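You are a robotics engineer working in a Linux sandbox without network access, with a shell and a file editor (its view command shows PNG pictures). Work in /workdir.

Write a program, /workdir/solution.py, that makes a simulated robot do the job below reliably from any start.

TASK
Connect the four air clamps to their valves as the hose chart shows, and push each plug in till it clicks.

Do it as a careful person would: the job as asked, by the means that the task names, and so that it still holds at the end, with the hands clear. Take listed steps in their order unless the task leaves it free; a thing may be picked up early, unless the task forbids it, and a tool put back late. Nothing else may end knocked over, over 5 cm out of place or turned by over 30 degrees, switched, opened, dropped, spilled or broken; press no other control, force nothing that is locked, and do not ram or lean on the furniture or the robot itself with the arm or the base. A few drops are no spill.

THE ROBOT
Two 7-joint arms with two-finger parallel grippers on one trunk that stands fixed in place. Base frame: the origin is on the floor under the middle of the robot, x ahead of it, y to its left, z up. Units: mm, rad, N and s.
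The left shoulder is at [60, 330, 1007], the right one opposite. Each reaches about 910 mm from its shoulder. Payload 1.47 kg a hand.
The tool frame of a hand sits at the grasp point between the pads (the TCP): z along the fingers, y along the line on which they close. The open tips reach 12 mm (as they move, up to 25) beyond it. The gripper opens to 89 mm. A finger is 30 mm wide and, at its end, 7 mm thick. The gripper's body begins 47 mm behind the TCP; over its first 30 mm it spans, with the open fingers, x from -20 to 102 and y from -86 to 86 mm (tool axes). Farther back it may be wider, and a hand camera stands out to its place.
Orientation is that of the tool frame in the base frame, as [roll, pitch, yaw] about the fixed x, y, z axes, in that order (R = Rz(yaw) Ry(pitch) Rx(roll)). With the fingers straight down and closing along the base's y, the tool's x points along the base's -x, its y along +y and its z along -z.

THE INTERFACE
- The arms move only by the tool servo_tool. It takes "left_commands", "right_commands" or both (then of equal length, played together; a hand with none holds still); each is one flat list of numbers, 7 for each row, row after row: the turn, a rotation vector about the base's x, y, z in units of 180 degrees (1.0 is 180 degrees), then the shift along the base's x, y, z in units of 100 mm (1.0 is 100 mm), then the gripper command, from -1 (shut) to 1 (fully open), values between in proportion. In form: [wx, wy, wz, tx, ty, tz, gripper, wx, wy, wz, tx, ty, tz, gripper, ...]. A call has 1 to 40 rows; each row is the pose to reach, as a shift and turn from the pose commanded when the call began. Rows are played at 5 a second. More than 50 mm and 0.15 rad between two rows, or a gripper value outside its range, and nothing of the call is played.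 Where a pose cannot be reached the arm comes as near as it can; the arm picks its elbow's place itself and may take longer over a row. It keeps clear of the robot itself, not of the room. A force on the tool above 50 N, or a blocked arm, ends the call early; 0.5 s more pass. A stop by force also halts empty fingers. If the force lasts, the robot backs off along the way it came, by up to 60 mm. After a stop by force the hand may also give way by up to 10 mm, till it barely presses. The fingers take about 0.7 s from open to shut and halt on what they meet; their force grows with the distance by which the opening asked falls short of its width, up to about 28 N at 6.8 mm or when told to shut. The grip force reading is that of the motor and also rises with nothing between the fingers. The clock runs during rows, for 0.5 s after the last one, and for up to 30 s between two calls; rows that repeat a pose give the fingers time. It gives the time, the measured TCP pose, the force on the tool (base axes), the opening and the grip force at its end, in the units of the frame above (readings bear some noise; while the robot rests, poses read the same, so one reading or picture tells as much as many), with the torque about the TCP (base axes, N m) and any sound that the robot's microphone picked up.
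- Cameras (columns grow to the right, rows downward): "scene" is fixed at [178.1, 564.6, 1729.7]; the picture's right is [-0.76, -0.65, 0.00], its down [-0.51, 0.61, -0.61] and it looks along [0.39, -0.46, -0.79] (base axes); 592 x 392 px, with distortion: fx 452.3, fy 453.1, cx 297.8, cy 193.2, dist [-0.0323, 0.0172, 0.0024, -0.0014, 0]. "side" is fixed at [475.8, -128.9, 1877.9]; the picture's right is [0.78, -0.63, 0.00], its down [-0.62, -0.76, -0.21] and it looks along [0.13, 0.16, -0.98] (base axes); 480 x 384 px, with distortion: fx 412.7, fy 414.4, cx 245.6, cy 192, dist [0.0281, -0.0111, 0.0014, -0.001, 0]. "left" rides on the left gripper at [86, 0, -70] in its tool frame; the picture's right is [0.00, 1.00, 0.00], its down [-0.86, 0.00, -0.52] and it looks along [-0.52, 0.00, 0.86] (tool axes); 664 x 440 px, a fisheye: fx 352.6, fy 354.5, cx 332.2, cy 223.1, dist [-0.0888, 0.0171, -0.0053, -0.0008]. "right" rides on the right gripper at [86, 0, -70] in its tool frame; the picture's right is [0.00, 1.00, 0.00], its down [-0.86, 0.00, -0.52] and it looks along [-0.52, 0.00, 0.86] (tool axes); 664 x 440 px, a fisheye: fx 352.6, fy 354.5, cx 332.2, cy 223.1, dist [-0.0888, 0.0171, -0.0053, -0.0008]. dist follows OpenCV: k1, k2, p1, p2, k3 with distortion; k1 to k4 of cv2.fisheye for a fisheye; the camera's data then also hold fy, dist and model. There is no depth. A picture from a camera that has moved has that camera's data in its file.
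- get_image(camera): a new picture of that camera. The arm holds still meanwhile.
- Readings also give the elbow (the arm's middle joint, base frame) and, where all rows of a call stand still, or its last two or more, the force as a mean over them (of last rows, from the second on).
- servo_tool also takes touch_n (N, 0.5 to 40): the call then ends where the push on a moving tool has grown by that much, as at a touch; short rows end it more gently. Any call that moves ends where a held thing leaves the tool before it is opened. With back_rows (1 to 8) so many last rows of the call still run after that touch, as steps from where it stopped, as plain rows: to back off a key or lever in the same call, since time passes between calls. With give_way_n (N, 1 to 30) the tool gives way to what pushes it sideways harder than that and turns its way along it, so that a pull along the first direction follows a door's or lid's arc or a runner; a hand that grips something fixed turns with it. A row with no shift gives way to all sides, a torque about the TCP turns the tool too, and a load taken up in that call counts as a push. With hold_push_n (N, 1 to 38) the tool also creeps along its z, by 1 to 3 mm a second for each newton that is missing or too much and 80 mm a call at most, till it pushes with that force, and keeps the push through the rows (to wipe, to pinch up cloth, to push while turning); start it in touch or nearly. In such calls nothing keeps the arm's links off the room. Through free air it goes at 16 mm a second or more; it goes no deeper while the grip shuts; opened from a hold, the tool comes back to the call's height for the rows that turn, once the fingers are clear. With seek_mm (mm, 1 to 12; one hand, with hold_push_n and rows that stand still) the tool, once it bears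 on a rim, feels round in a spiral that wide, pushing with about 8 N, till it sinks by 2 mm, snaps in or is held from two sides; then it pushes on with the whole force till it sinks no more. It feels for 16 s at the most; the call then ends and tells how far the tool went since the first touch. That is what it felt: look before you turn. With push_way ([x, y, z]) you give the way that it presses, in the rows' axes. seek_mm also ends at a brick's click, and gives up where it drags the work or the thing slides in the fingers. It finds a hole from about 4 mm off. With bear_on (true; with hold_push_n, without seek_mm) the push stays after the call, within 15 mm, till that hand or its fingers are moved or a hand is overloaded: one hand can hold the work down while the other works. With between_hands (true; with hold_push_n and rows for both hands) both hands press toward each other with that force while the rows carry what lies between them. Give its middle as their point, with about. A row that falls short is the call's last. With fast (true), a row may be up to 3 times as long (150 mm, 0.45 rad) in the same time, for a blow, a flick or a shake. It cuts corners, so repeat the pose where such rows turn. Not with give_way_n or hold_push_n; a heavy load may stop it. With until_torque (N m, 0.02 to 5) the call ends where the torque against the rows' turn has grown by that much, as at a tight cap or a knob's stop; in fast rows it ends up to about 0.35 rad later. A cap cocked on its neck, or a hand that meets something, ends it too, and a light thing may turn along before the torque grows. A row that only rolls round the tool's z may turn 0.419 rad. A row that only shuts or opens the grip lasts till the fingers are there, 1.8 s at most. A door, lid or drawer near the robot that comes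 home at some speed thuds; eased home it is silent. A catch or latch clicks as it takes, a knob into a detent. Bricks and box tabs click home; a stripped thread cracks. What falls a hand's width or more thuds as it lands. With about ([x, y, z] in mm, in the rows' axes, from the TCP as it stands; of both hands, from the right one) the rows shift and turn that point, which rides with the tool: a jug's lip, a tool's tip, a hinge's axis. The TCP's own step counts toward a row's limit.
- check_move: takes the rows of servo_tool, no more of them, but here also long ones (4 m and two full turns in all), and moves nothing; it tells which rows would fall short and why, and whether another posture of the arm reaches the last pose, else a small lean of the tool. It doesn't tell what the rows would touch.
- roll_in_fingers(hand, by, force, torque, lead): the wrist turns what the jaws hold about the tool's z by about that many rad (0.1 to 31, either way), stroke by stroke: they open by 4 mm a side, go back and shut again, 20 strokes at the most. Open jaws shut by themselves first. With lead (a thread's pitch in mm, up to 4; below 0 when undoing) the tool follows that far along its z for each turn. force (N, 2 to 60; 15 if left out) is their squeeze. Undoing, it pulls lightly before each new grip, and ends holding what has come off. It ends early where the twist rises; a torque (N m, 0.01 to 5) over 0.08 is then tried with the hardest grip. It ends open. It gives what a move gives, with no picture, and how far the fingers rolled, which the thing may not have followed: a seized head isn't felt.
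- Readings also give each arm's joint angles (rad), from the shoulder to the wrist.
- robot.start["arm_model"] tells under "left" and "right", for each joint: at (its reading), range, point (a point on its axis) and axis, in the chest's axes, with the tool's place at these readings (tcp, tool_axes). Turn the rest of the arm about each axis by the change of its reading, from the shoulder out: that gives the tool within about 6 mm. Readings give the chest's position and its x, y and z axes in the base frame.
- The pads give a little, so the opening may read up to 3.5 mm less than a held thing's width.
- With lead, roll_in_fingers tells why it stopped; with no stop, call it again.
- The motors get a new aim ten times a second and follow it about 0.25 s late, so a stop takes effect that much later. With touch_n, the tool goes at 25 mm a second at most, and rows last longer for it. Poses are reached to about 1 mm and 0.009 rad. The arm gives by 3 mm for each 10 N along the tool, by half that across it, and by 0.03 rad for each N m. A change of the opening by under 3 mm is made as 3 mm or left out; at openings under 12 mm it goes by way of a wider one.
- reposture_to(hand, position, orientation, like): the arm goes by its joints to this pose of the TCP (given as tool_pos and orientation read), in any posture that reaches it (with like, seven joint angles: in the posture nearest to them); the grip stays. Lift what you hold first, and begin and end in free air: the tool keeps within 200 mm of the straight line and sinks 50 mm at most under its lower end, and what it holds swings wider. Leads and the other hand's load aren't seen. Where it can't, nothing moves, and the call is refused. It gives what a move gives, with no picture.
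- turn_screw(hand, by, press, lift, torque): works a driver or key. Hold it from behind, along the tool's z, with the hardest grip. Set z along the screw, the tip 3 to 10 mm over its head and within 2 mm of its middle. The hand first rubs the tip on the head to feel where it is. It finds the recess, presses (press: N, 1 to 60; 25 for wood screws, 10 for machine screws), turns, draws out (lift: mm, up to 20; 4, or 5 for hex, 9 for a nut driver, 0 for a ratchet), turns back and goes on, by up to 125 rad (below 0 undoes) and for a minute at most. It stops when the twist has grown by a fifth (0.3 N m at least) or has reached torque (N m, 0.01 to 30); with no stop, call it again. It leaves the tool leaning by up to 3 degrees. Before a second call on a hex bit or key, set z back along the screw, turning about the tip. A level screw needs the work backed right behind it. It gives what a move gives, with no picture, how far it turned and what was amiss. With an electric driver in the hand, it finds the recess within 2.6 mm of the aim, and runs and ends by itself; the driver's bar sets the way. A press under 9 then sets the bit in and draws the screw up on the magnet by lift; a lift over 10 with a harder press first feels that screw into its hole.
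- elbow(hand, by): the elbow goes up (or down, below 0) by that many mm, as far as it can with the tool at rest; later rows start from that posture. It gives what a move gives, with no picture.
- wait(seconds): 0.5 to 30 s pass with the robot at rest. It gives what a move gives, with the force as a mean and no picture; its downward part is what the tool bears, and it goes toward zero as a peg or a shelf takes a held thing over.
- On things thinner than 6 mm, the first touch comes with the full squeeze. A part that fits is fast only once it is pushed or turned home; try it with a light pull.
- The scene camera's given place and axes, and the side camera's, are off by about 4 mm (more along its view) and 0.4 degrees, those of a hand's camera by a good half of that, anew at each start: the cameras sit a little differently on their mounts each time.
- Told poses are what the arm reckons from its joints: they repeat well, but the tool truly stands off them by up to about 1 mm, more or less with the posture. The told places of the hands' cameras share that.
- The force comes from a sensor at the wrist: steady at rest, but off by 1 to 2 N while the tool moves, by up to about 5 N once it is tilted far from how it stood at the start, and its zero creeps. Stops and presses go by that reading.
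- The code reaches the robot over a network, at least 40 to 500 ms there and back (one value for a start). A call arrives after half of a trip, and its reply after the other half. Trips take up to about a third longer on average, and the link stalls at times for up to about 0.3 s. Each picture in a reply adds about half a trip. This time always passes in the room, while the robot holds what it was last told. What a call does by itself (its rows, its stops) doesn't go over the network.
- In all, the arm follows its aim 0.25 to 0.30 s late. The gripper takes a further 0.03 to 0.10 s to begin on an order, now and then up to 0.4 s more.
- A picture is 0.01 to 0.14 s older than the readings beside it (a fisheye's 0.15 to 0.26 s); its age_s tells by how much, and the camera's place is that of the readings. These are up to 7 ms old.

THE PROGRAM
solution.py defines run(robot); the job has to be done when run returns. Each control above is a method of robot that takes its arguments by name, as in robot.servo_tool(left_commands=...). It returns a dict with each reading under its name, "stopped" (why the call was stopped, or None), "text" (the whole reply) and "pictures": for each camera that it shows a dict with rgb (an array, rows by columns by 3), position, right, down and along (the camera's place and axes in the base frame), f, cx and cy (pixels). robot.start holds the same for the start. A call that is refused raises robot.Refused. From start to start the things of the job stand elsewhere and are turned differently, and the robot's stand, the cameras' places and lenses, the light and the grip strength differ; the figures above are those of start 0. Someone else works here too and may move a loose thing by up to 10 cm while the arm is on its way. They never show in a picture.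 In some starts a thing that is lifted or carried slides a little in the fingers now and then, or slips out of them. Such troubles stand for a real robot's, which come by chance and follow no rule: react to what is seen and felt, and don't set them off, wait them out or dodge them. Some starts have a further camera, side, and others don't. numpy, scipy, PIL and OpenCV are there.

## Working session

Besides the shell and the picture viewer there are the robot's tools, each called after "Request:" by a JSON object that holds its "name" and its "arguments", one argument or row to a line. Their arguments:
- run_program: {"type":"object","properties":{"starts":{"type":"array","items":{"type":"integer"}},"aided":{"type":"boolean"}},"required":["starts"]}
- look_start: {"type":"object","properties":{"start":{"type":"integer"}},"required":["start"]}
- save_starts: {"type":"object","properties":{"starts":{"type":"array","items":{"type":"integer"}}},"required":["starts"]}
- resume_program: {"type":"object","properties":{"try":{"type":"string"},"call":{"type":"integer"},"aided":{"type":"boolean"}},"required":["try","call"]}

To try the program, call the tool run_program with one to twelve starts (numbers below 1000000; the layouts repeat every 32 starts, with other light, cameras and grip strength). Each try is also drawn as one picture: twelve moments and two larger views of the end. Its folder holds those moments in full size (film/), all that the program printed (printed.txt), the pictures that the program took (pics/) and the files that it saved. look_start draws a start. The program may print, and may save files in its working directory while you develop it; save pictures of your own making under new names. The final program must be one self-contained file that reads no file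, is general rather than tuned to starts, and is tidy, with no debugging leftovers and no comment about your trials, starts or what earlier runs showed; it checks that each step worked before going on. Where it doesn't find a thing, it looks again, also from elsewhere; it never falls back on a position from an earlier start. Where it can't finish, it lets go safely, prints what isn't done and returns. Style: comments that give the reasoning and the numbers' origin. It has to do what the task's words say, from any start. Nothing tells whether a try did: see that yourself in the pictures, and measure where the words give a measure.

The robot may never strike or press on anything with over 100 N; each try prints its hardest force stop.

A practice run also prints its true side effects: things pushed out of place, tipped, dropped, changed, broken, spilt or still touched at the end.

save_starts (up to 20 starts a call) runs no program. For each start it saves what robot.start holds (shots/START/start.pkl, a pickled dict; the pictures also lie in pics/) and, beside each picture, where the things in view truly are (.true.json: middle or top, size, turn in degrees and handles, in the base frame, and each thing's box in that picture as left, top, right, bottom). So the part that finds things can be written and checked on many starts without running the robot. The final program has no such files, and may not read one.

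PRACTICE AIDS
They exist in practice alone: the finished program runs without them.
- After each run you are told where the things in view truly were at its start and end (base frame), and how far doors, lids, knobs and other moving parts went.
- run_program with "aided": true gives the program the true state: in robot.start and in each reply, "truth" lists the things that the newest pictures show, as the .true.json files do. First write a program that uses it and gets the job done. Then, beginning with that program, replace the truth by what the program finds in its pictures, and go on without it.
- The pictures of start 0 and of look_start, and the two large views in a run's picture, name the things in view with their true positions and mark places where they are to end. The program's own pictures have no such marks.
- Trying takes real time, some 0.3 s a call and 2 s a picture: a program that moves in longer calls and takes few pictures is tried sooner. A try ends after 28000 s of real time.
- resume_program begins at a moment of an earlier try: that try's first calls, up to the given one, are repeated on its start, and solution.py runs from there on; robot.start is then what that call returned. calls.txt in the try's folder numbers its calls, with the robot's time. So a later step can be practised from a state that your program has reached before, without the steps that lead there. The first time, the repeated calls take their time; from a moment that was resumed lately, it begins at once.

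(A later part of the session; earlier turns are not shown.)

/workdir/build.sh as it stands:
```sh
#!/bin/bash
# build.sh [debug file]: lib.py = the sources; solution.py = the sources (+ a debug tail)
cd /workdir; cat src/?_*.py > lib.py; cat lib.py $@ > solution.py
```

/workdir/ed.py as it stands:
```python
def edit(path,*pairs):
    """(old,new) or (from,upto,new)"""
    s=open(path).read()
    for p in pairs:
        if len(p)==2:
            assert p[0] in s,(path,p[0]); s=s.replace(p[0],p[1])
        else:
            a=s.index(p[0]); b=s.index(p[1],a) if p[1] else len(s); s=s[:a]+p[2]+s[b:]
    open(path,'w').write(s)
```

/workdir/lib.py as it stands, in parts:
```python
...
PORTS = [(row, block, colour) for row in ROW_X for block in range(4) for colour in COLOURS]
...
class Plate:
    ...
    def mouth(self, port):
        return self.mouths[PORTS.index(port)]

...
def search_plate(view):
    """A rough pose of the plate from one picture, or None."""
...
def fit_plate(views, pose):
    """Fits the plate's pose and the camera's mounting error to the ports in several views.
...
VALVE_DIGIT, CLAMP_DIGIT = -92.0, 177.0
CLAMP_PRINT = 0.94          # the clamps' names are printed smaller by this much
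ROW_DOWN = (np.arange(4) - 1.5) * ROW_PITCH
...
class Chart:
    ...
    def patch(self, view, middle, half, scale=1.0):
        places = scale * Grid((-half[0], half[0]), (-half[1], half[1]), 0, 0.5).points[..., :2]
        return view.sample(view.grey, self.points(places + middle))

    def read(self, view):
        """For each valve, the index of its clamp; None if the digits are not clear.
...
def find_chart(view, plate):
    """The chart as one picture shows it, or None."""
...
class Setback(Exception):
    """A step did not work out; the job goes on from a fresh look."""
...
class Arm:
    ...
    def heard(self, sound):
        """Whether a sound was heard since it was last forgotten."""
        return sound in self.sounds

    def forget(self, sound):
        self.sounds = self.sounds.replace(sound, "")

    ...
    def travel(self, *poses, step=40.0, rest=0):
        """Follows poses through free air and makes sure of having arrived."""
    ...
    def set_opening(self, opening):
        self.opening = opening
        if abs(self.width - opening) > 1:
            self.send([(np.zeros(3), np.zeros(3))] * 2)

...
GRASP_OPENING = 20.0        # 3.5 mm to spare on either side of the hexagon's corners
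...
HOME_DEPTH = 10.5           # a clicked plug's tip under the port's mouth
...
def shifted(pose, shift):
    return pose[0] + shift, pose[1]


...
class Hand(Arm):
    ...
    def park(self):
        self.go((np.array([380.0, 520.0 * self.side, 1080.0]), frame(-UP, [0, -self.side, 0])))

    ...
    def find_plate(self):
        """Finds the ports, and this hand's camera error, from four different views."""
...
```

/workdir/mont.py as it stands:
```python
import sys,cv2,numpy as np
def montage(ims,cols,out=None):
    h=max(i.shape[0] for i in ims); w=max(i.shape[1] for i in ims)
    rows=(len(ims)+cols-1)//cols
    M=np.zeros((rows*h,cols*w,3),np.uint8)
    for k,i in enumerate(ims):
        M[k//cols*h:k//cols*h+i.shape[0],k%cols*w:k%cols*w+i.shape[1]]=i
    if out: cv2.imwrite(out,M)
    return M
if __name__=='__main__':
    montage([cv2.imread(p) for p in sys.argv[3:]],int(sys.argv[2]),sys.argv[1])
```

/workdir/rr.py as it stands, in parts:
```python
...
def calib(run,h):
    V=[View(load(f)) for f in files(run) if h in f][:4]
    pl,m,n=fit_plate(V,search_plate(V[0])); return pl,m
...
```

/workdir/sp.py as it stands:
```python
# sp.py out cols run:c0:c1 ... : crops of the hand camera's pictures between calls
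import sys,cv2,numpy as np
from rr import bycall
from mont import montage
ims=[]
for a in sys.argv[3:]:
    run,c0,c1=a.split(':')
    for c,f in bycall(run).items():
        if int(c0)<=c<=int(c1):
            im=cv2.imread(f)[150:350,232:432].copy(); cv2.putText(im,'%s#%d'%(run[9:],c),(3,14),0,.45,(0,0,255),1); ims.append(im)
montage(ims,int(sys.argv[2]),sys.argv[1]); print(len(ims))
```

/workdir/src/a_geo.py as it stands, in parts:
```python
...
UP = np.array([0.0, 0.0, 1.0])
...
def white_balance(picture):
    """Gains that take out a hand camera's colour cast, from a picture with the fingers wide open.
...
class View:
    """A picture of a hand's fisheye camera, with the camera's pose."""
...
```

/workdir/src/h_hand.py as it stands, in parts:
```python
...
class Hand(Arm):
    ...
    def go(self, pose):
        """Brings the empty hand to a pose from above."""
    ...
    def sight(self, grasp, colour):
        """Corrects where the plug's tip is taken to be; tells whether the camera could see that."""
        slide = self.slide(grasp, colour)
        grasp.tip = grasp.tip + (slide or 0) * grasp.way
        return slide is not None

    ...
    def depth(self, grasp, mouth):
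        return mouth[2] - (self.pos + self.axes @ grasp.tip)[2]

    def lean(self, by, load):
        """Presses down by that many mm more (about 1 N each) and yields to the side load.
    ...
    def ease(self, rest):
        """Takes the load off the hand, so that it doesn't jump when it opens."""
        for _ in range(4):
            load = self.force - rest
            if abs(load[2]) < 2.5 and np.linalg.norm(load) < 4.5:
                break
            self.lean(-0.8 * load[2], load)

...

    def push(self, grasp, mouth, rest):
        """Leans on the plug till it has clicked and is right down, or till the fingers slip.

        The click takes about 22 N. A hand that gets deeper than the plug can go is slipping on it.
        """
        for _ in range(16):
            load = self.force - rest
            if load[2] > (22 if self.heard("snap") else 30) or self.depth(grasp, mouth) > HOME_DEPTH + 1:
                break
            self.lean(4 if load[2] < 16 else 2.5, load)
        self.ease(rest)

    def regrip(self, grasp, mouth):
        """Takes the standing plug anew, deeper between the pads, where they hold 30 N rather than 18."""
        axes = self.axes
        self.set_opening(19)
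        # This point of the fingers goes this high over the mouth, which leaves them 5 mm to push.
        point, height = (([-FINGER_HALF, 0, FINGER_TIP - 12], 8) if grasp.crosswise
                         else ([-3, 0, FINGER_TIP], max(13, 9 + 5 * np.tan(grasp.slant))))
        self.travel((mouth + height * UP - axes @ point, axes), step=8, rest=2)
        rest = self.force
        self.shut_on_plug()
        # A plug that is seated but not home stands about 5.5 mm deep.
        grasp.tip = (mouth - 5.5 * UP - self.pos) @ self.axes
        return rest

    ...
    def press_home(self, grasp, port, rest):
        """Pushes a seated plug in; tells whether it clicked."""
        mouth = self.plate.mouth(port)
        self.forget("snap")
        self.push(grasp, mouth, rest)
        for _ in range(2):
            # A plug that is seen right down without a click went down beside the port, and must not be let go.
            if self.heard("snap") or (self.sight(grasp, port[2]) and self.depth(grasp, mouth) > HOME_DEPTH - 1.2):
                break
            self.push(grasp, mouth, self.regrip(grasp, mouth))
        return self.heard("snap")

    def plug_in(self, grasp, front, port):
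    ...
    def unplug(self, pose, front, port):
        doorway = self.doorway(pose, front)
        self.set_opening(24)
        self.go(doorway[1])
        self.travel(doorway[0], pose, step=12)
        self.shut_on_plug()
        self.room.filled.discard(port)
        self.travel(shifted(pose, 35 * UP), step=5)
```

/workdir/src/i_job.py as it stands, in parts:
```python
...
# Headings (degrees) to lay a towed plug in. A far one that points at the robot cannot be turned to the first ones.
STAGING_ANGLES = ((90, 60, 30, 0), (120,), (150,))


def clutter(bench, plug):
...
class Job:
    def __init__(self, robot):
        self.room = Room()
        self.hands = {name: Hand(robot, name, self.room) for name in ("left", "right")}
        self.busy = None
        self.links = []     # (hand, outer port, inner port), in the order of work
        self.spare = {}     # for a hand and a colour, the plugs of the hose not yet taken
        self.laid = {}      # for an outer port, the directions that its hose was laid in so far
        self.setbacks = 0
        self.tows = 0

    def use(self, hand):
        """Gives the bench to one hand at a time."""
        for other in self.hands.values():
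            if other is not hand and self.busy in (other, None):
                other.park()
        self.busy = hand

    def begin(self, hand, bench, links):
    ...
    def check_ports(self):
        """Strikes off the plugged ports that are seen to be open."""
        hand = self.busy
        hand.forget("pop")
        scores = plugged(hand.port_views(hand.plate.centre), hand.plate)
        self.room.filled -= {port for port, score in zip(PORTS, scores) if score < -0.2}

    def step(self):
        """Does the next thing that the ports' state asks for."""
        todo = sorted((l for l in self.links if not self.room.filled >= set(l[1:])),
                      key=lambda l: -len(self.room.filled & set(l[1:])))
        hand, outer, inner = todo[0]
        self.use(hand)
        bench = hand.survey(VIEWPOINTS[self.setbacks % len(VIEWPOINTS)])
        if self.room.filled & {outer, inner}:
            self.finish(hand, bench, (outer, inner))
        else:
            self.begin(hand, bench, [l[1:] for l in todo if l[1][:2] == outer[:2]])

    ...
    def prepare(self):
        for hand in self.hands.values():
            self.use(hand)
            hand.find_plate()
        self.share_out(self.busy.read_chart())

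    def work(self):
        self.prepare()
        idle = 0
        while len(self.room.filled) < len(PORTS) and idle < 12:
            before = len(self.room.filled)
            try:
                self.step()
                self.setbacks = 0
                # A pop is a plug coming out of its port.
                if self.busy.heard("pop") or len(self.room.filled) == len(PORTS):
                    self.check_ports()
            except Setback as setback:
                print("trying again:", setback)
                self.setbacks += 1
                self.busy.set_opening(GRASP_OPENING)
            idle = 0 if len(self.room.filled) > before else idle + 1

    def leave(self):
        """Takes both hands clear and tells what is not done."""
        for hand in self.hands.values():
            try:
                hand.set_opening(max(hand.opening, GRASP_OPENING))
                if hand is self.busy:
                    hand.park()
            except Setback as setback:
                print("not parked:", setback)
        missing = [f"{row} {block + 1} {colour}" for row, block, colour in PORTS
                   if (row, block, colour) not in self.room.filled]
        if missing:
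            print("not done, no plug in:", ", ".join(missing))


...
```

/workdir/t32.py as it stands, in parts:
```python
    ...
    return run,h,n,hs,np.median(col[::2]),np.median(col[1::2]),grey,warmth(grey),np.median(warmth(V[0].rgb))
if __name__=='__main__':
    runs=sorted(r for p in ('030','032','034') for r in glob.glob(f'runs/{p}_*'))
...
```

```bash
cd /workdir && python3 sp.py v/a.png 4 034_start120:200:330 034_start97:420:580; sed -n '/#202 < sight/,/#230 way/p' runs/034_start120/log.txt | cut -c1-80 | grep servo; echo;  sed -n '/#423 < sight/,/#449 way/p' runs/034_start97/log.txt | cut -c1-80 | grep servo; grep -E "V4y|C4b" runs/034_start97/log.txt | head -0; python3 - <<'E'
from rr import *
for r,p in (('034_start120',('clamp',3,'blue')),('034_start97',('valve',3,'yellow'))): print(calib(r,'right')[0].mouth(p))
E
```

```text
2
 263.1 #203     servo 27 [604.6 -70.  825.9] F [ 0.3 -0.2  0.2] w 12.5 q [ 1.   
 263.9 #204     servo 1 [605.9 -69.1 827.6] F [ 0.  -0.2  0.1] w 12.5 q [ 1.   0
 265.1 #205     servo 3 [604.9 -68.9 828.8] F [ 0.1 -0.2  0.1] w 12.5 q [ 1.   0
 265.9 #206     servo 1 [605.  -68.9 826.5] F [0.2 0.  0.4] w 12.5 q [ 1.   0.5 
 266.7 #207     servo 1 [604.8 -69.2 824.6] F [ 0.1 -0.3  1.2] w 12.5 q [ 1.   0
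 267.5 #208     servo 1 [604.8 -69.2 824.5] F [-1.1 -1.   4. ] w 12.5 q [ 1.   0
 268.5 #209     servo 2 [605.  -69.4 824.5] F [-0.4 -0.5  7.7] w 12.5 q [ 1.   0
 269.5 #210     servo 2 [605.  -69.4 824.5] F [-0.1 -0.7 11.1] w 12.5 q [ 1.   0
 270.7 #211     servo 2 [605.2 -69.2 824.5] F [-2.6 -2.  15.9] w 12.5 q [ 1.   0
 272.6 #212     servo 6 [605.9 -69.7 825.6] F [ 0.1 -0.1  0.2] w 12.5 q [ 1.   0
 273.4 #213     servo 1 [606.  -69.5 831.7] F [ 0.3 -0.1  0. ] w 12.5 q [ 1.   0
 274.2 #214     servo 1 [601.5 -68.7 829. ] F [ 0.1  0.  -0.1] w 12.5 q [ 1.   0
 275.4 #215     servo 3 [601.  -69.5 827.1] F [ 0.1 -0.1  0.3] w 12.5 q [ 1.   0
 276.2 #216     servo 1 [600.8 -69.7 824.9] F [0.1 0.  0.4] w 12.5 q [ 1.   0.5 
 277.0 #217     servo 1 [600.9 -69.4 824.3] F [-0.7 -0.4  2.7] w 12.5 q [ 1.   0
 278.1 #218     servo 2 [601.  -69.2 824.2] F [-1.2 -1.4  7.2] w 12.5 q [ 1.   0
 279.0 #219     servo 2 [600.8 -69.3 824. ] F [-0.8 -1.1 10.7] w 12.5 q [ 1.   0
 280.0 #220     servo 2 [600.8 -69.3 824. ] F [-0.2 -1.2 14.4] w 12.5 q [ 1.   0
 281.6 #221     servo 5 [601.3 -69.  824.8] F [ 0.  -0.2  0.2] w 12.5 q [ 1.   0
 282.6 #222     servo 2 [601.3 -68.9 832. ] F [ 0.  -0.2  0.2] w 12.5 q [ 1.   0
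 283.4 #223     servo 1 [608.3 -70.1 828.6] F [-0.1 -0.1  0.1] w 12.5 q [ 1.   0
 284.6 #224     servo 3 [609.6 -69.3 827.4] F [ 0.3 -0.2  0.1] w 12.5 q [ 1.   0
 285.4 #225     servo 1 [609.7 -69.6 825.2] F [0.2 0.  0.2] w 12.5 q [ 1.   0.5 
 286.2 #226     servo 1 [609.8 -69.5 823.8] F [ 0.  -0.6  0.7] w 12.5 q [ 1.   0
 287.1 #227     servo 1 [610.3 -71.  823.1] F [-0.6 -1.4  2.7] w 11.8 q [ 1.   0
 288.0 #228     servo 2 [610.3 -70.9 822.3] F [ 1.5 -2.1  5.3] w 11.8 q [ 1.   0
 289.1 #229     servo 2 [610.2 -70.9 822.2] F [-1.5 -3.3 10.9] w 11.8 q [ 1.   0
 290.1 #230     servo 2 [610.2 -70.9 822.1] F [ 0.1 -2.8 12.5] w 11.8 q [ 1.   0

 720.2 #424     servo 26 [ 691.4 -203.6  832.1] F [ 1.2  0.  -0.3] w 13.3 q [ 0.
 721.2 #425     servo 1 [ 692.2 -203.9  834.2] F [ 1.5 -0.3 -0.4] w 13.3 q [ 0.6
 722.6 #426     servo 3 [ 691.6 -204.1  833.4] F [ 1.4  0.3 -0.7] w 13.3 q [ 0.6
 723.6 #427     servo 1 [ 691.6 -204.3  831.3] F [ 1.4  0.  -0.7] w 13.3 q [ 0.6
 724.8 #428     servo 1 [ 691.7 -204.5  829.4] F [ 1.3 -0.1 -0.2] w 13.3 q [ 0.6
 725.8 #429     servo 1 [ 691.6 -204.3  827.6] F [ 1.6 -0.1  0.3] w 13.3 q [ 0.6
 726.9 #430     servo 1 [ 691.7 -204.4  825.5] F [1.6 0.  0.6] w 13.3 q [ 0.6  0
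 727.9 #431     servo 1 [ 691.3 -203.7  824.4] F [1.2 0.6 1.5] w 13.3 q [ 0.6  0
 728.9 #432     servo 1 [ 691.5 -203.8  823.8] F [1.  0.9 3. ] w 12.7 q [ 0.5  0
 730.0 #433     servo 1 [ 691.3 -203.7  822.8] F [-0.9  0.8  5.4] w 12.7 q [ 0.6
 731.0 #434     servo 1 [ 691.8 -204.   822. ] F [-1.6  0.8  6.7] w 12.7 q [ 0.6
 732.0 #435     servo 1 [ 692.  -204.1  821.5] F [-0.5  0.1  7.6] w 12.7 q [ 0.6
 733.1 #436     servo 1 [ 692.  -204.2  821.2] F [-1.6 -0.6 10.4] w 12.7 q [ 0.6
 734.7 #437     servo 4 [ 692.4 -204.2  822.4] F [-0.7 -0.1  1.1] w 12.7 q [ 0.6
 736.1 #438     servo 3 [ 693.3 -203.8  838.1] F [ 1.2  0.1 -0.9] w 12.7 q [ 0.5
 737.1 #439     servo 1 [ 688.7 -203.5  834.5] F [ 1.5 -0.2 -0.9] w 12.7 q [ 0.6
 738.5 #440     servo 3 [ 687.3 -203.7  832.7] F [ 1.2 -0.1 -0.7] w 12.7 q [ 0.6
 739.5 #441     servo 1 [ 687.2 -203.5  831.6] F [ 1.2 -0.3 -0.5] w 12.7 q [ 0.6
 740.6 #442     servo 1 [ 687.3 -203.5  829.4] F [ 1.1 -0.3 -0.1] w 12.7 q [ 0.6
 741.6 #443     servo 1 [ 687.1 -203.7  827.2] F [ 1.4 -0.4 -0.2] w 12.7 q [ 0.6
 742.6 #444     servo 1 [ 687.1 -203.6  825.5] F [ 1.9 -0.2  0.6] w 12.7 q [ 0.6
 743.6 #445     servo 1 [ 687.3 -203.6  824.3] F [ 1.6 -0.5  2. ] w 12.7 q [ 0.6
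 744.6 #446     servo 1 [ 687.3 -203.5  824.3] F [-0.2 -1.2  5.3] w 12.7 q [ 0.6
 745.6 #447     servo 1 [ 687.4 -203.5  824.2] F [-1.4 -1.6  8.1] w 12.7 q [ 0.6
 746.7 #448     servo 1 [ 688.4 -203.6  824. ] F [-1.3 -1.8 10.1] w 12.7 q [ 0.6
 747.8 #449     servo 1 [ 688.6 -204.1  823.5] F [-0.4 -2.2 12.3] w 12.7 q [ 0.6
[626.54 -71.35 793.61]
[ 712.59 -209.    793.27]
```

View /workdir/v/a.png

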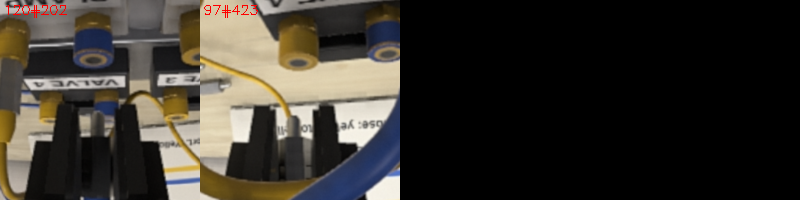

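```bash
cd /workdir && for s in 139 120; do python3 lg.py 034_start$s | grep "V2b" | cut -c1-150; n=$(grep -n "errand V2b" runs/034_start$s/log.txt | tail -1 | cut -d: -f1); tail -n +$n runs/034_start$s/log.txt | sed -n '1,/bring/p' | sed -E 's/ q \[[^]]*\]//' | cut -c1-130 | tail -32; done
```

```text
 840 #524 F r >V2b/35 b(601,-455,-117|0.88) 
 862.5 #536 errand V2b front 175 slant 35 skew 0
 871.3 #537     servo 40 [ 622.5 -241.9 1003.9] F [-0.7  1.   0.7] w 12.9   
 875.3 #538     servo 16 [690.4 -59.2 846. ] F [0.  1.2 1.2] w 12.9   
 876.5 #540 < sight = 0.6/-20.9
 883.1 #541     servo 27 [690.5 -61.2 826.4] F [-0.4  1.2  1.3] w 12.9   
 884.1 #542     servo 1 [691.2 -60.6 828.6] F [-0.1  1.1  1. ] w 12.9   
 885.5 #543     servo 3 [690.3 -59.3 828.4] F [0.  1.1 1.3] w 12.9   
 886.5 #544     servo 1 [690.1 -59.1 826.1] F [0.  1.2 1. ] w 12.9   
 887.7 #545     servo 1 [690.5 -60.3 824.3] F [ 0.2 -0.3  2.2] w 12.9   
 888.8 #546     servo 1 [690.5 -60.4 823.8] F [ 0.6 -1.2  3.9] w 12.9   
 890.0 #547     servo 2 [690.5 -60.4 822.8] F [ 0.9 -0.9  5.9] w 12.9   
 891.2 #548     servo 2 [690.3 -60.4 822.1] F [ 1.3 -0.7  8.3] w 12.9   
 892.4 #549     servo 2 [690.6 -60.2 821.1] F [ 1.9 -0.6 10.3] w 12.9   
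 893.6 #550     servo 2 [690.5 -60.3 820.3] F [-0.2 -1.4 13.5] w 12.9   
 893.6 #550 < seat  = [0.  1.1 1.3]
 893.6 #550 way [ 0.   0.1 -3.5]
 894.9 #551     servo 2 [690.5 -60.3 819.8] F [ 1.5 -0.4 16. ] w 12.9   
 896.3 #552     servo 2 [690.  -60.2 818.3] F [-0.4 -1.  19.8] w 12.9   
 897.5 #553     servo 2 [690.  -60.3 816.3] F [ 0.8 -1.  19.9] w 12.9   
 898.7 #554     servo 2 [689.7 -60.5 814.7] F [ 1.3  0.2 20.1] w 12.9   
 899.9 #555     servo 2 [689.1 -60.3 810.5] F [ 3.8  1.1 17.3] w 11.1  snap 
 901.9 #556     servo 6 [689.  -60.3 810.5] F [3.7 2.1 5.2] w 11.1   
 903.2 #557     servo 2 [689.1 -60.4 810.7] F [3.9 3.6 1.2] w 11.1   
 904.3 #558     servo 1 [689.2 -60.3 810.7] F [1.6 3.1 1.8] w 11.1   
 904.3 #558 < press_home  = True
 905.7 #559     servo 2 [689.2 -62.4 809.9] F [-0.1  1.3  1.7] w 21.8   
 907.9 #560     servo 6 [639.3 -58.1 900.6] F [-0.2  1.2  1.2] w 21.8   
 907.9 #560 < bring r . b(601,-455,-117|0.88) (EV2b) = True
 459 #379 F r >V2b/35 b(580,-296,-106|0.87) 
 477.3 #391 errand V2b front 175 slant 35 skew 0
 485.9 #392     servo 40 [ 622.7  -89.5 1003.5] F [ 0.9 -0.1 -0.2] w 12.9   
 489.7 #393     servo 16 [691.5  90.7 848.4] F [ 0.4 -0.7  0.5] w 12.9   
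 490.8 #395 < sight = 2.0/-20.5
 496.9 #396     servo 27 [692.   90.4 828.4] F [ 0.5 -0.5 -0.3] w 12.9   
 497.7 #397     servo 1 [692.   90.4 832.2] F [ 0.5 -0.6  0. ] w 12.9   
 498.9 #398     servo 3 [692.4  91.4 829.9] F [ 0.7 -0.4 -0.1] w 12.9   
 499.7 #399     servo 1 [692.2  91.3 827.7] F [ 0.5 -0.6  0. ] w 12.9   
 500.5 #400     servo 1 [692.5  91.1 826.6] F [ 0.5 -0.7  1.2] w 12.9   
 501.3 #401     servo 1 [692.4  91.1 826.5] F [-0.4 -1.4  3. ] w 12.9   
 502.3 #402     servo 2 [692.3  89.4 825.5] F [ 2.2 -3.1  4.4] w 12.9   
 503.3 #403     servo 2 [692.4  89.5 824.2] F [ 0.3 -2.6  7.2] w 12.9   
 504.3 #404     servo 2 [692.3  89.4 824. ] F [-0.2 -2.9  9.5] w 12.9   
 505.4 #405     servo 2 [692.2  89.3 822.7] F [-0.2 -2.3 11. ] w 12.9   
 505.4 #405 < seat  = [ 0.7 -0.4 -0.1]
 505.4 #405 way [-0.2 -1.8 -3.8]
 506.4 #406     servo 2 [692.1  89.4 822.2] F [ 0.5 -2.  13.8] w 12.9   
 507.4 #407     servo 2 [692.3  89.8 821.7] F [ 0.2 -3.1 16.8] w 12.9   
 508.4 #408     servo 2 [692.5  89.5 821.2] F [ 0.3 -2.2 18.5] w 12.9   
 509.4 #409     servo 2 [691.8  89.2 818.5] F [ 1.9 -1.  18. ] w 12.9   
 510.4 #410     servo 2 [691.6  89.1 816.1] F [ 0.8 -1.2 18.2] w 12.9   
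 511.4 #411     servo 2 [690.8  89.2 812.1] F [ 2.5  0.1 16.7] w 12.9  snap 
 513.2 #412     servo 6 [690.9  89.3 812.2] F [2.  0.4 5. ] w 12.9   
 514.2 #413     servo 2 [691.   89.3 812.3] F [3.3 2.2 0.6] w 12.9   
 514.2 #413 < press_home  = True
 515.4 #414     servo 2 [690.1  88.  811.3] F [ 0.5 -0.3  0.3] w 21.7   
 517.4 #415     servo 6 [640.5  92.9 901.5] F [ 0.7 -0.3  0. ] w 21.7   
 517.4 #415 < bring r . b(580,-296,-106|0.87) (EV2b) = True
```

```bash
cd /workdir && cat > t36.py <<'E'
import re,glob,numpy as np
R=[]
for f in sorted(glob.glob('runs/03[024]_*/log.txt')):
    z=None;cur=None
    for l in open(f):
        m=re.search(r'servo \d+ \[([^\]]*)\] F \[([^\]]*)\] w (\S+)',l)
        if 'errand' in l: cur=dict(run=f[5:-8],port=l.split()[3],rg=0,snap=0,load=0,depth=None,ref=None,stop=0)
        if cur is None: continue
        if '> regrip' in l: cur['rg']=1
        if '< sight' in l and not cur['snap']: cur['ref']=float(l.split('/')[-1])+z
        if m:
            z=float(m[1].split()[2]); F=float(m[2].split()[2])
            if 'snap' in l: cur['snap']=1
            if cur['snap'] and F>cur['load']: cur['load']=F; cur['depth']=cur['ref']-z
            if cur['snap'] and 'limit' in l: cur['stop']=1
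        if 'press_home  = True' in l: R.append(cur); cur=None
print(len(R),sum(r['rg'] for r in R),sum(r['stop'] for r in R))
A=np.array([(r['depth'] or 0,r['load']) for r in R if not r['rg']])
H,_,_=np.histogram2d(*A.T,[[0,8,9,10,11,11.5,12,13,14,15,30],[0,15,18,20,22,25,30,60]]); print(H.astype(int))
A=np.array([r['load'] for r in R if r['rg']]); print(np.histogram(A,[0,15,18,20,22,25,30,60])[0])
print([(r['run'],r['port'],round(r['depth'],1),r['load']) for r in R if r['run'] in('034_start120','034_start139') and r['port']=='V2b'])
print([(r['run'],r['port'],round(r['depth'],1),r['load']) for r in R if r['run'][:3]=='034' and r['load']<19 ])
E
python3 t36.py
```

```text
570 290 3
[[ 3  0  0  0  2  0  0]
 [ 0  0  0  0  6  2  0]
 [ 0  0  0  9 28  2  0]
 [ 0  0  0  7 34  7  0]
 [ 2  3  2  2 16  8  0]
 [ 5 11  3  2 14  2  0]
 [ 8 18  5  4  4  1  0]
 [10 12  0  2  2  0  0]
 [14 13  4  1  0  0  0]
 [ 5  6  1  0  0  0  0]]
[ 22  43  21  35 156  13   0]
[('034_start120', 'V2b', 15.8, 16.7), ('034_start139', 'V2b', 14.6, 17.3)]
[('034_start100', 'C1b', 0.9, 14.0), ('034_start100', 'C1y', 13.1, 15.8), ('034_start100', 'V3y', 14.2, 3.7), ('034_start100', 'V4y', 13.6, 16.9), ('034_start100', 'V4b', 12.7, 16.7), ('034_start101', 'C1b', -2.8, 18.3), ('034_start101', 'V3b', 13.7, 17.4), ('034_start101', 'C1y', 13.8, 14.8), ('034_start101', 'V2b', -0.5, 18.1), ('034_start101', 'V4b', 14.8, 16.0), ('034_start103', 'V3y', 12.9, 14.3), ('034_start103', 'V3b', 13.0, 16.0), ('034_start103', 'C3y', 11.8, 12.2), ('034_start103', 'V1b', 14.4, 18.0), ('034_start103', 'V1y', 11.6, 14.8), ('034_start103', 'C2y', 12.6, 17.1), ('034_start104', 'C4b', 0.7, 15.4), ('034_start104', 'V2b', 0.8, 10.9), ('034_start104', 'C4y', 2.3, 13.6), ('034_start104', 'V2y', 3.4, 15.9), ('034_start104', 'C1b', -2.5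, 14.6), ('034_start104', 'V3b', -1.1, 15.7), ('034_start104', 'V4b', 8.2, 11.1), ('034_start104', 'V4y', 7.5, 15.0), ('034_start105', 'V3y', 12.5, 14.1), ('034_start105', 'V2y', 15.5, 13.1), ('034_start105', 'C3y', 15.2, 14.3), ('034_start105', 'V4b', 14.6, 17.8), ('034_start105', 'V1y', 13.1, 16.1), ('034_start120', 'V2y', 5.2, 18.7), ('034_start120', 'V2b', 15.8, 16.7), ('034_start120', 'C1y', 0.7, 16.2), ('034_start120', 'V3y', -1.8, 18.3), ('034_start120', 'C1b', 1.1, 14.9), ('034_start120', 'V3b', -1.9, 17.4), ('034_start120', 'V1b', 12.4, 16.3), ('034_start120', 'C2b', 0.2, 17.5), ('034_start120', 'V1y', 9.6, 17.9), ('034_start120', 'C2y', 1.2, 16.7), ('034_start120', 'V4y', -0.4, 18.0), ('034_start139', 'V3b', 13.1, 15.3), ('034_start139', 'C4b', -1.6, 16.5), ('034_start139', 'V2b', 14.6, 17.3), ('034_start139', 'V1b', 13.4, 15.5), ('034_start96', 'C1b', 12.4, 15.6), ('034_start96', 'V3b', 14.8, 15.6), ('034_start96', 'V3y', 16.6, 17.5), ('034_start96', 'V1y', 14.7, 14.5), ('034_start96', 'V4y', 11.7, 15.3), ('034_start97', 'C1y', -1.5, 16.2), ('034_start97', 'C1b', 14.5, 12.5), ('034_start97', 'V3b', 14.2, 16.2), ('034_start97', 'C4b', 11.7, 15.5), ('034_start97', 'V1b', 7.7, 16.5), ('034_start97', 'C2y', 11.4, 17.7), ('034_start98', 'C1y', 15.8, 15.5), ('034_start98', 'C1b', 1.6, 17.0), ('034_start98', 'V3b', 15.7, 17.9), ('034_start98', 'C4b', 12.3, 13.1), ('034_start98', 'C4y', 3.0, 18.9), ('034_start98', 'V4y', 8.3, 14.5), ('034_start98', 'V4b', 7.8, 17.4), ('034_start98', 'C3b', 11.2, 18.4), ('034_start98', 'C2b', 11.9, 17.9), ('034_start98', 'V1y', 13.2, 17.9), ('034_start99', 'C1y', -2.0, 13.7), ('034_start99', 'V3y', 11.8, 17.0), ('034_start99', 'V3b', 14.7, 17.3), ('034_start99', 'V2b', 13.3, 13.6), ('034_start99', 'V4y', 11.0, 16.7), ('034_start99', 'C2b',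 -1.3, 16.7), ('034_start99', 'V1y', 7.9, 18.5), ('034_start99', 'C2y', 12.6, 15.0)]
```

```bash
cd /workdir && grep -h "PRINT trying" runs/03[024]_*/log.txt | sed -E 's/.*PRINT trying again: //; s/[0-9.]+/N/g' | cut -c1-90 | sort | uniq -c | sort -rn; grep -H "! regrip" runs/0[23]*/log.txt | cut -c1-150; grep -H "! unplug" runs/0[23]*/log.txt | cut -c1-150; grep -h "< plugged" runs/034*/log.txt | tail -4 | cut -c1-150
```

```text
     12 a plug is out of reach
      9 a hose's second plug is not in sight
      7 the fingers shut to N mm, which is not one hose
      5 the plug did not go in
      5 the fingers shut to N mm, which is not the plug alone
      2 the right arm fell short of a pose (None)
      1 the right arm was refused a move (row N steps farther than a row can; nothing moved)
      1 the right arm fell short of a pose (stopped in row N (right hand): the held thing left the
      1 the right arm fell short of a pose (stopped in row N (right hand): the force on the tool p
      1 the plug is no longer there
      1 the left arm fell short of a pose (stopped in row N (left hand): the held thing left the t
runs/025_start12/log.txt: 198.6 #140 ! regrip the fingers shut to 0.0 mm, which is not the plug alone
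runs/025_start12/log.txt: 455.6 #325 ! regrip the fingers shut to 0.0 mm, which is not the plug alone
runs/025_start12/log.txt: 616.2 #436 ! regrip the left arm fell short of a pose (None)
runs/025_start12/log.txt: 762.2 #533 ! regrip the fingers shut to 0.0 mm, which is not the plug alone
runs/025_start14/log.txt: 206.0 #142 ! regrip the fingers shut to 0.0 mm, which is not the plug alone
runs/025_start14/log.txt: 358.1 #241 ! regrip the fingers shut to 0.0 mm, which is not the plug alone
runs/025_start14/log.txt: 539.8 #365 ! regrip the fingers shut to 0.0 mm, which is not the plug alone
runs/025_start14/log.txt: 688.0 #459 ! regrip the fingers shut to 0.0 mm, which is not the plug alone
runs/025_start33/log.txt: 224.5 #148 ! regrip the fingers shut to 0.0 mm, which is not the plug alone
runs/025_start33/log.txt: 389.4 #250 ! regrip the fingers shut to 0.0 mm, which is not the plug alone
runs/025_start33/log.txt: 568.5 #364 ! regrip the fingers shut to 0.0 mm, which is not the plug alone
runs/025_start33/log.txt: 743.5 #475 ! regrip the fingers shut to 0.0 mm, which is not the plug alone
runs/025_start38/log.txt: 207.5 #137 ! regrip the fingers shut to 0.0 mm, which is not the plug alone
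runs/025_start38/log.txt:1327.8 #841 ! regrip the fingers shut to 3.1 mm, which is not the plug alone
runs/025_start43/log.txt: 215.9 #155 ! regrip the fingers shut to 0.0 mm, which is not the plug alone
runs/025_start43/log.txt: 596.8 #416 ! regrip the fingers shut to 0.0 mm, which is not the plug alone
runs/025_start43/log.txt: 746.8 #516 ! regrip the fingers shut to 0.0 mm, which is not the plug alone
runs/025_start51/log.txt: 414.5 #294 ! regrip the fingers shut to 0.0 mm, which is not the plug alone
runs/025_start51/log.txt: 560.8 #390 ! regrip the fingers shut to 0.0 mm, which is not the plug alone
runs/025_start51/log.txt: 712.5 #490 ! regrip the fingers shut to 0.0 mm, which is not the plug alone
runs/025_start51/log.txt: 862.0 #590 ! regrip the left arm fell short of a pose (None)
runs/025_start7/log.txt: 188.6 #132 ! regrip the fingers shut to 0.0 mm, which is not the plug alone
runs/025_start7/log.txt: 583.5 #444 ! regrip the fingers shut to 0.0 mm, which is not the plug alone
runs/025_start7/log.txt: 758.8 #568 ! regrip the fingers shut to 0.0 mm, which is not the plug alone
runs/025_start7/log.txt: 912.5 #673 ! regrip the fingers shut to 0.0 mm, which is not the plug alone
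runs/028_start65/log.txt: 280.7 #205 ! regrip the fingers shut to 9.7 mm, which is not the plug alone
runs/028_start65/log.txt: 688.8 #503 ! regrip the fingers shut to 2.8 mm, which is not the plug alone
runs/028_start65/log.txt:1207.9 #863 ! regrip the fingers shut to 0.0 mm, which is not the plug alone
runs/028_start66/log.txt: 381.1 #280 ! regrip the fingers shut to 0.0 mm, which is not the plug alone
runs/028_start66/log.txt: 520.5 #382 ! regrip the left arm fell short of a pose (None)
runs/028_start66/log.txt: 713.2 #528 ! regrip the fingers shut to 0.0 mm, which is not the plug alone
runs/028_start67/log.txt:1532.6 #891 ! regrip the fingers shut to 0.0 mm, which is not the plug alone
runs/028_start71/log.txt: 591.5 #448 ! regrip the fingers shut to 0.0 mm, which is not the plug alone
runs/028_start73/log.txt:1051.3 #599 ! regrip the fingers shut to 0.0 mm, which is not the plug alone
runs/030_start81/log.txt: 844.1 #563 ! regrip the fingers shut to 0.0 mm, which is not the plug alone
runs/032_start102/log.txt:1940.4 #1078 ! regrip the fingers shut to 0.0 mm, which is not the plug alone
runs/032_start107/log.txt:1117.8 #787 ! regrip the fingers shut to 2.4 mm, which is not the plug alone
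runs/032_start88/log.txt: 329.8 #223 ! regrip the fingers shut to 0.0 mm, which is not the plug alone
1465.8 #993 < plugged = [0.5 1.  0.8 1.  1.  1.  0.8 1.  1.  1.  1.  1.  0.6 1.  0.9 1. ]
1603.0 #1009 < plugged = [0.7 0.9 0.7 0.9 0.9 0.7 0.9 0.8 0.9 1.  0.9 0.5 0.8 1.  0.6 1. ]
1187.3 #845 < plugged = [0.7 0.9 0.7 1.  1.  0.3 0.3 0.5 0.9 1.  1.  0.7 1.  0.7 0.8 1. ]
1218.2 #881 < plugged = [0.9 0.6 0.4 1.  0.7 1.  0.7 1.  1.  1.  0.9 0.8 0.5 0.7 0.9 1. ]
```

```bash
cd /workdir && cat > /tmp/p.py <<'E'
import re,glob
for f in sorted(glob.glob('runs/03[024]_*/log.txt')+glob.glob('runs/028_*/log.txt')):
    L=open(f).read().split('\n'); last=''
    for i,l in enumerate(L):
        if re.search(r'#\d+ [<>!] ',l) or 'errand' in l: last=l
        if ' pop' in l and 'unplug' not in last: print(f[5:-8],re.sub(r' q \[[^]]*\]','',l)[:110],'|',last[:60])
E
python3 /tmp/p.py; grep -h -A7 "> unplug" runs/034_start103/log.txt | sed -E 's/ q \[[^]]*\]//' | cut -c1-100 | head -8
```

```text
 473.0 #307 > unplug ([ 603.7 -220.3  814. ] R) 3.05 C4b
 475.4 #308     servo 1 [ 644.4 -446.6  946.7] F [-0.3 -0.3 -0.4] w 23.5   
 478.2 #309     repos 0 [ 553.9 -215.2  950.1] F [ 0.3 -0.1 -0.6] w 23.5   
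 479.4 #310     servo 2 [ 554.3 -216.2  904.4] F [ 0.  -0.2 -0.1] w 23.5   
 481.9 #311     servo 9 [ 603.1 -220.9  813.2] F [-0.1 -0.3 -0.3] w 23.5   
 483.5 #312     servo 2 [ 603.2 -220.7  813.4] F [-0.1  0.   0.1] w 12.3   
 485.9 #313     servo 8 [ 604.  -220.4  849.2] F [-0.2 -0.2 -0.6] w 11.2  pop 
 485.9 #313 errand C4b front 175 slant 35 skew 0
```

```bash
cd /workdir && cat > /tmp/e.py <<'E'
from ed import edit
edit('src/h_hand.py',
('''    def push(self, grasp, mouth, rest):''','''    def regrip(self''',
'''    def push(self, grasp, mouth, rest):
        """Leans on the plug; tells whether it clicked and then bore a firm push, as it does right down.

        The click takes about 20 N. A hand that gets deeper than the plug can go is slipping on it.
        """
        firm = False
        for _ in range(16):
            load = self.force - rest
            if self.depth(grasp, mouth) > HOME_DEPTH + 1:
                break
            firm = self.heard("snap") and load[2] > 21
            if firm or load[2] > 30:
                break
            self.lean(4 if load[2] < 16 else 2.5, load)
        self.ease(rest)
        return firm

'''),
('''        self.push(grasp, mouth, rest)
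        for _ in range(2):''','''        return self.heard("snap")
''','''        firm = self.push(grasp, mouth, rest)
        for _ in range(3):
            # A plug that is seen right down without a click went down beside the port, and must not be let go.
            if firm or (not self.heard("snap") and self.sight(grasp, port[2])
                        and self.depth(grasp, mouth) > HOME_DEPTH - 1.2):
                break
            firm = self.push(grasp, mouth, self.regrip(grasp, mouth))
'''),
('''        self.room.filled.discard(port)
        self.travel(shifted(pose, 35 * UP), step=5)
''','''        self.travel(shifted(pose, 35 * UP), step=5)
        if self.width < 8:
            raise Setback("the fingers slipped off a standing plug")
        self.room.filled.discard(port)
        self.forget("pop")
'''))
edit('src/i_job.py',
('''        idle = 0
        while''','''    def leave''','''        most, idle = 0, 0
        while len(self.room.filled) < len(PORTS) and idle < PATIENCE:
            try:
                # A pop is a plug coming out of its port.
                if self.busy.heard("pop"):
                    self.check_ports()
                self.step()
                self.setbacks = 0
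                if len(self.room.filled) == len(PORTS):
                    self.check_ports()
            except Setback as setback:
                print("trying again:", setback)
                self.setbacks += 1
                self.busy.set_opening(GRASP_OPENING)
            idle = 0 if len(self.room.filled) > most else idle + 1
            most = max(most, len(self.room.filled))

'''),
('''STAGING_ANGLES = ((90, 60, 30, 0), (120,), (150,))
''','''STAGING_ANGLES = ((90, 60, 30, 0), (120,), (150,))
PATIENCE = 24               # steps without a new plug home before the job is given up; untangling takes several
'''))
E
PYTHONPATH=. python3 /tmp/e.py && ./build.sh debug_tail.py && python3 -c "import lib" && sed -n '/def press_home/,/def plug_in/p' src/h_hand.py && sed -n '/def work/,$p' src/i_job.py
```

```text
    def press_home(self, grasp, port, rest):
        """Pushes a seated plug in; tells whether it clicked."""
        mouth = self.plate.mouth(port)
        self.forget("snap")
        firm = self.push(grasp, mouth, rest)
        for _ in range(3):
            # A plug that is seen right down without a click went down beside the port, and must not be let go.
            if firm or (not self.heard("snap") and self.sight(grasp, port[2])
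                        and self.depth(grasp, mouth) > HOME_DEPTH - 1.2):
                break
            firm = self.push(grasp, mouth, self.regrip(grasp, mouth))
        return self.heard("snap")

    def plug_in(self, grasp, front, port):
    def work(self):
        self.prepare()
        most, idle = 0, 0
        while len(self.room.filled) < len(PORTS) and idle < PATIENCE:
            try:
                # A pop is a plug coming out of its port.
                if self.busy.heard("pop"):
                    self.check_ports()
                self.step()
                self.setbacks = 0
                if len(self.room.filled) == len(PORTS):
                    self.check_ports()
            except Setback as setback:
                print("trying again:", setback)
                self.setbacks += 1
                self.busy.set_opening(GRASP_OPENING)
            idle = 0 if len(self.room.filled) > most else idle + 1
            most = max(most, len(self.room.filled))

    def leave(self):
        """Takes both hands clear and tells what is not done."""
        for hand in self.hands.values():
            try:
                hand.set_opening(max(hand.opening, GRASP_OPENING))
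                if hand is self.busy:
                    hand.park()
            except Setback as setback:
                print("not parked:", setback)
        missing = [f"{row} {block + 1} {colour}" for row, block, colour in PORTS
                   if (row, block, colour) not in self.room.filled]
        if missing:
            print("not done, no plug in:", ", ".join(missing))


def run(robot):
    job = Job(robot)
    try:
        job.work()
    except Setback as setback:
        print("giving up:", setback)
    job.leave()
```

```bash
cd /workdir && cat > /tmp/e.py <<'E'
from ed import edit
edit('src/i_job.py',
("        self.busy = None\n",'        self.busy = self.hands["right"]\n'),
('''        for other in self.hands.values():
            if other is not hand and self.busy in (other, None):
                other.park()
        self.busy = hand
''','''        if hand is not self.busy:
            self.busy.park()
            self.busy = hand
'''),
('''            self.use(hand)
            hand.find_plate()
''','''            if hand.plate is None:
                self.use(hand)
                hand.find_plate()
'''),
('''        self.prepare()
        most, idle = 0, 0
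''','''        most, idle = 0, 0
'''),
('''            try:
                # A pop is''','''            try:
                if not self.links:
                    self.prepare()
                # A pop is'''))
E
PYTHONPATH=. python3 /tmp/e.py && ./build.sh debug_tail.py && cat > t37.py <<'E'
from t32 import *
def one(a):
    run,blur=a
    fs=sorted(glob.glob(f'{run}/pics/*_right.png'),key=lambda f:int(f.split('/')[-1].split('_')[0]))[1:6]
    P=[load(f) for f in fs]; g=white_balance(P[0]); V=[View(p,gains=g) for p in P[:4]]
    plate,mount,n=fit_plate(V,search_plate(V[0])); out=[]
    for b in blur:
        p=dict(P[4]); p['rgb']=cv2.GaussianBlur(p['rgb'].astype(np.float32),(0,0),b) if b else p['rgb']
        v=View(p,mount,g); ch=find_chart(v,plate)
        if ch:
            pat=[ch.patch(v,(VALVE_DIGIT,row),(9,12),1/CLAMP_PRINT) for row in ROW_DOWN]; dg=[ch.patch(v,(CLAMP_DIGIT,row),(14,17)) for row in ROW_DOWN]
            F=np.sort([[cv2.matchTemplate(d,q,cv2.TM_CCOEFF_NORMED).max() for q in pat] for d in dg],1)
        out.append(ch and (''.join(map(str,ch.read(v) or '-')),'%.2f/%.2f'%(F[:,3].min(),(F[:,3]-F[:,2]).min())))
    return run[5:],out
if __name__=='__main__':
    with Pool(2) as p:
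        for r in p.map(one,[(r,(0,.6,.9,1.2)) for r in sorted(glob.glob('runs/034_*')+glob.glob('runs/030_start7*')) if '134' not in r]): print(*r)
E
python3 t37.py
```

```text
030_start76 [('1302', '0.97/0.15'), ('1302', '0.98/0.12'), ('1302', '0.99/0.09'), ('1302', '0.99/0.06')]
030_start77 [('1302', '0.94/0.15'), ('1302', '0.96/0.13'), ('1302', '0.97/0.09'), ('1302', '0.98/0.06')]
030_start78 [('1302', '0.99/0.09'), ('1302', '0.99/0.07'), ('1302', '0.99/0.06'), ('1302', '0.99/0.04')]
030_start79 [('1302', '0.96/0.13'), ('1302', '0.98/0.11'), ('1302', '0.98/0.08'), ('1302', '0.98/0.06')]
034_start100 [('1302', '0.97/0.15'), ('1302', '0.98/0.11'), ('1302', '0.98/0.09'), ('1302', '0.99/0.06')]
034_start101 [('1302', '0.98/0.11'), ('1302', '0.98/0.08'), ('1302', '0.99/0.06'), ('1302', '0.99/0.04')]
034_start103 [('1302', '0.97/0.12'), ('1302', '0.98/0.10'), ('1302', '0.99/0.08'), ('1302', '0.99/0.06')]
034_start104 [('1302', '0.98/0.10'), ('1302', '0.99/0.08'), ('1302', '0.99/0.06'), ('1302', '0.99/0.04')]
034_start105 [('1302', '0.98/0.10'), ('1302', '0.98/0.09'), ('1302', '0.99/0.07'), ('1302', '0.99/0.05')]
034_start120 [('1302', '0.97/0.13'), ('1302', '0.98/0.10'), ('1302', '0.98/0.08'), ('1302', '0.99/0.06')]
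034_start139 [('1302', '0.97/0.12'), ('1302', '0.98/0.10'), ('1302', '0.98/0.07'), ('1302', '0.99/0.05')]
034_start96 [('1302', '0.98/0.14'), ('1302', '0.98/0.11'), ('1302', '0.98/0.08'), ('1302', '0.98/0.06')]
034_start97 [('1302', '0.98/0.10'), ('1302', '0.98/0.08'), ('1302', '0.99/0.06'), ('1302', '0.99/0.04')]
034_start98 [('1302', '0.96/0.11'), ('1302', '0.98/0.10'), ('1302', '0.99/0.08'), ('1302', '0.99/0.06')]
034_start99 [('1302', '0.97/0.13'), ('1302', '0.98/0.11'), ('1302', '0.98/0.08'), ('1302', '0.99/0.05')]
```

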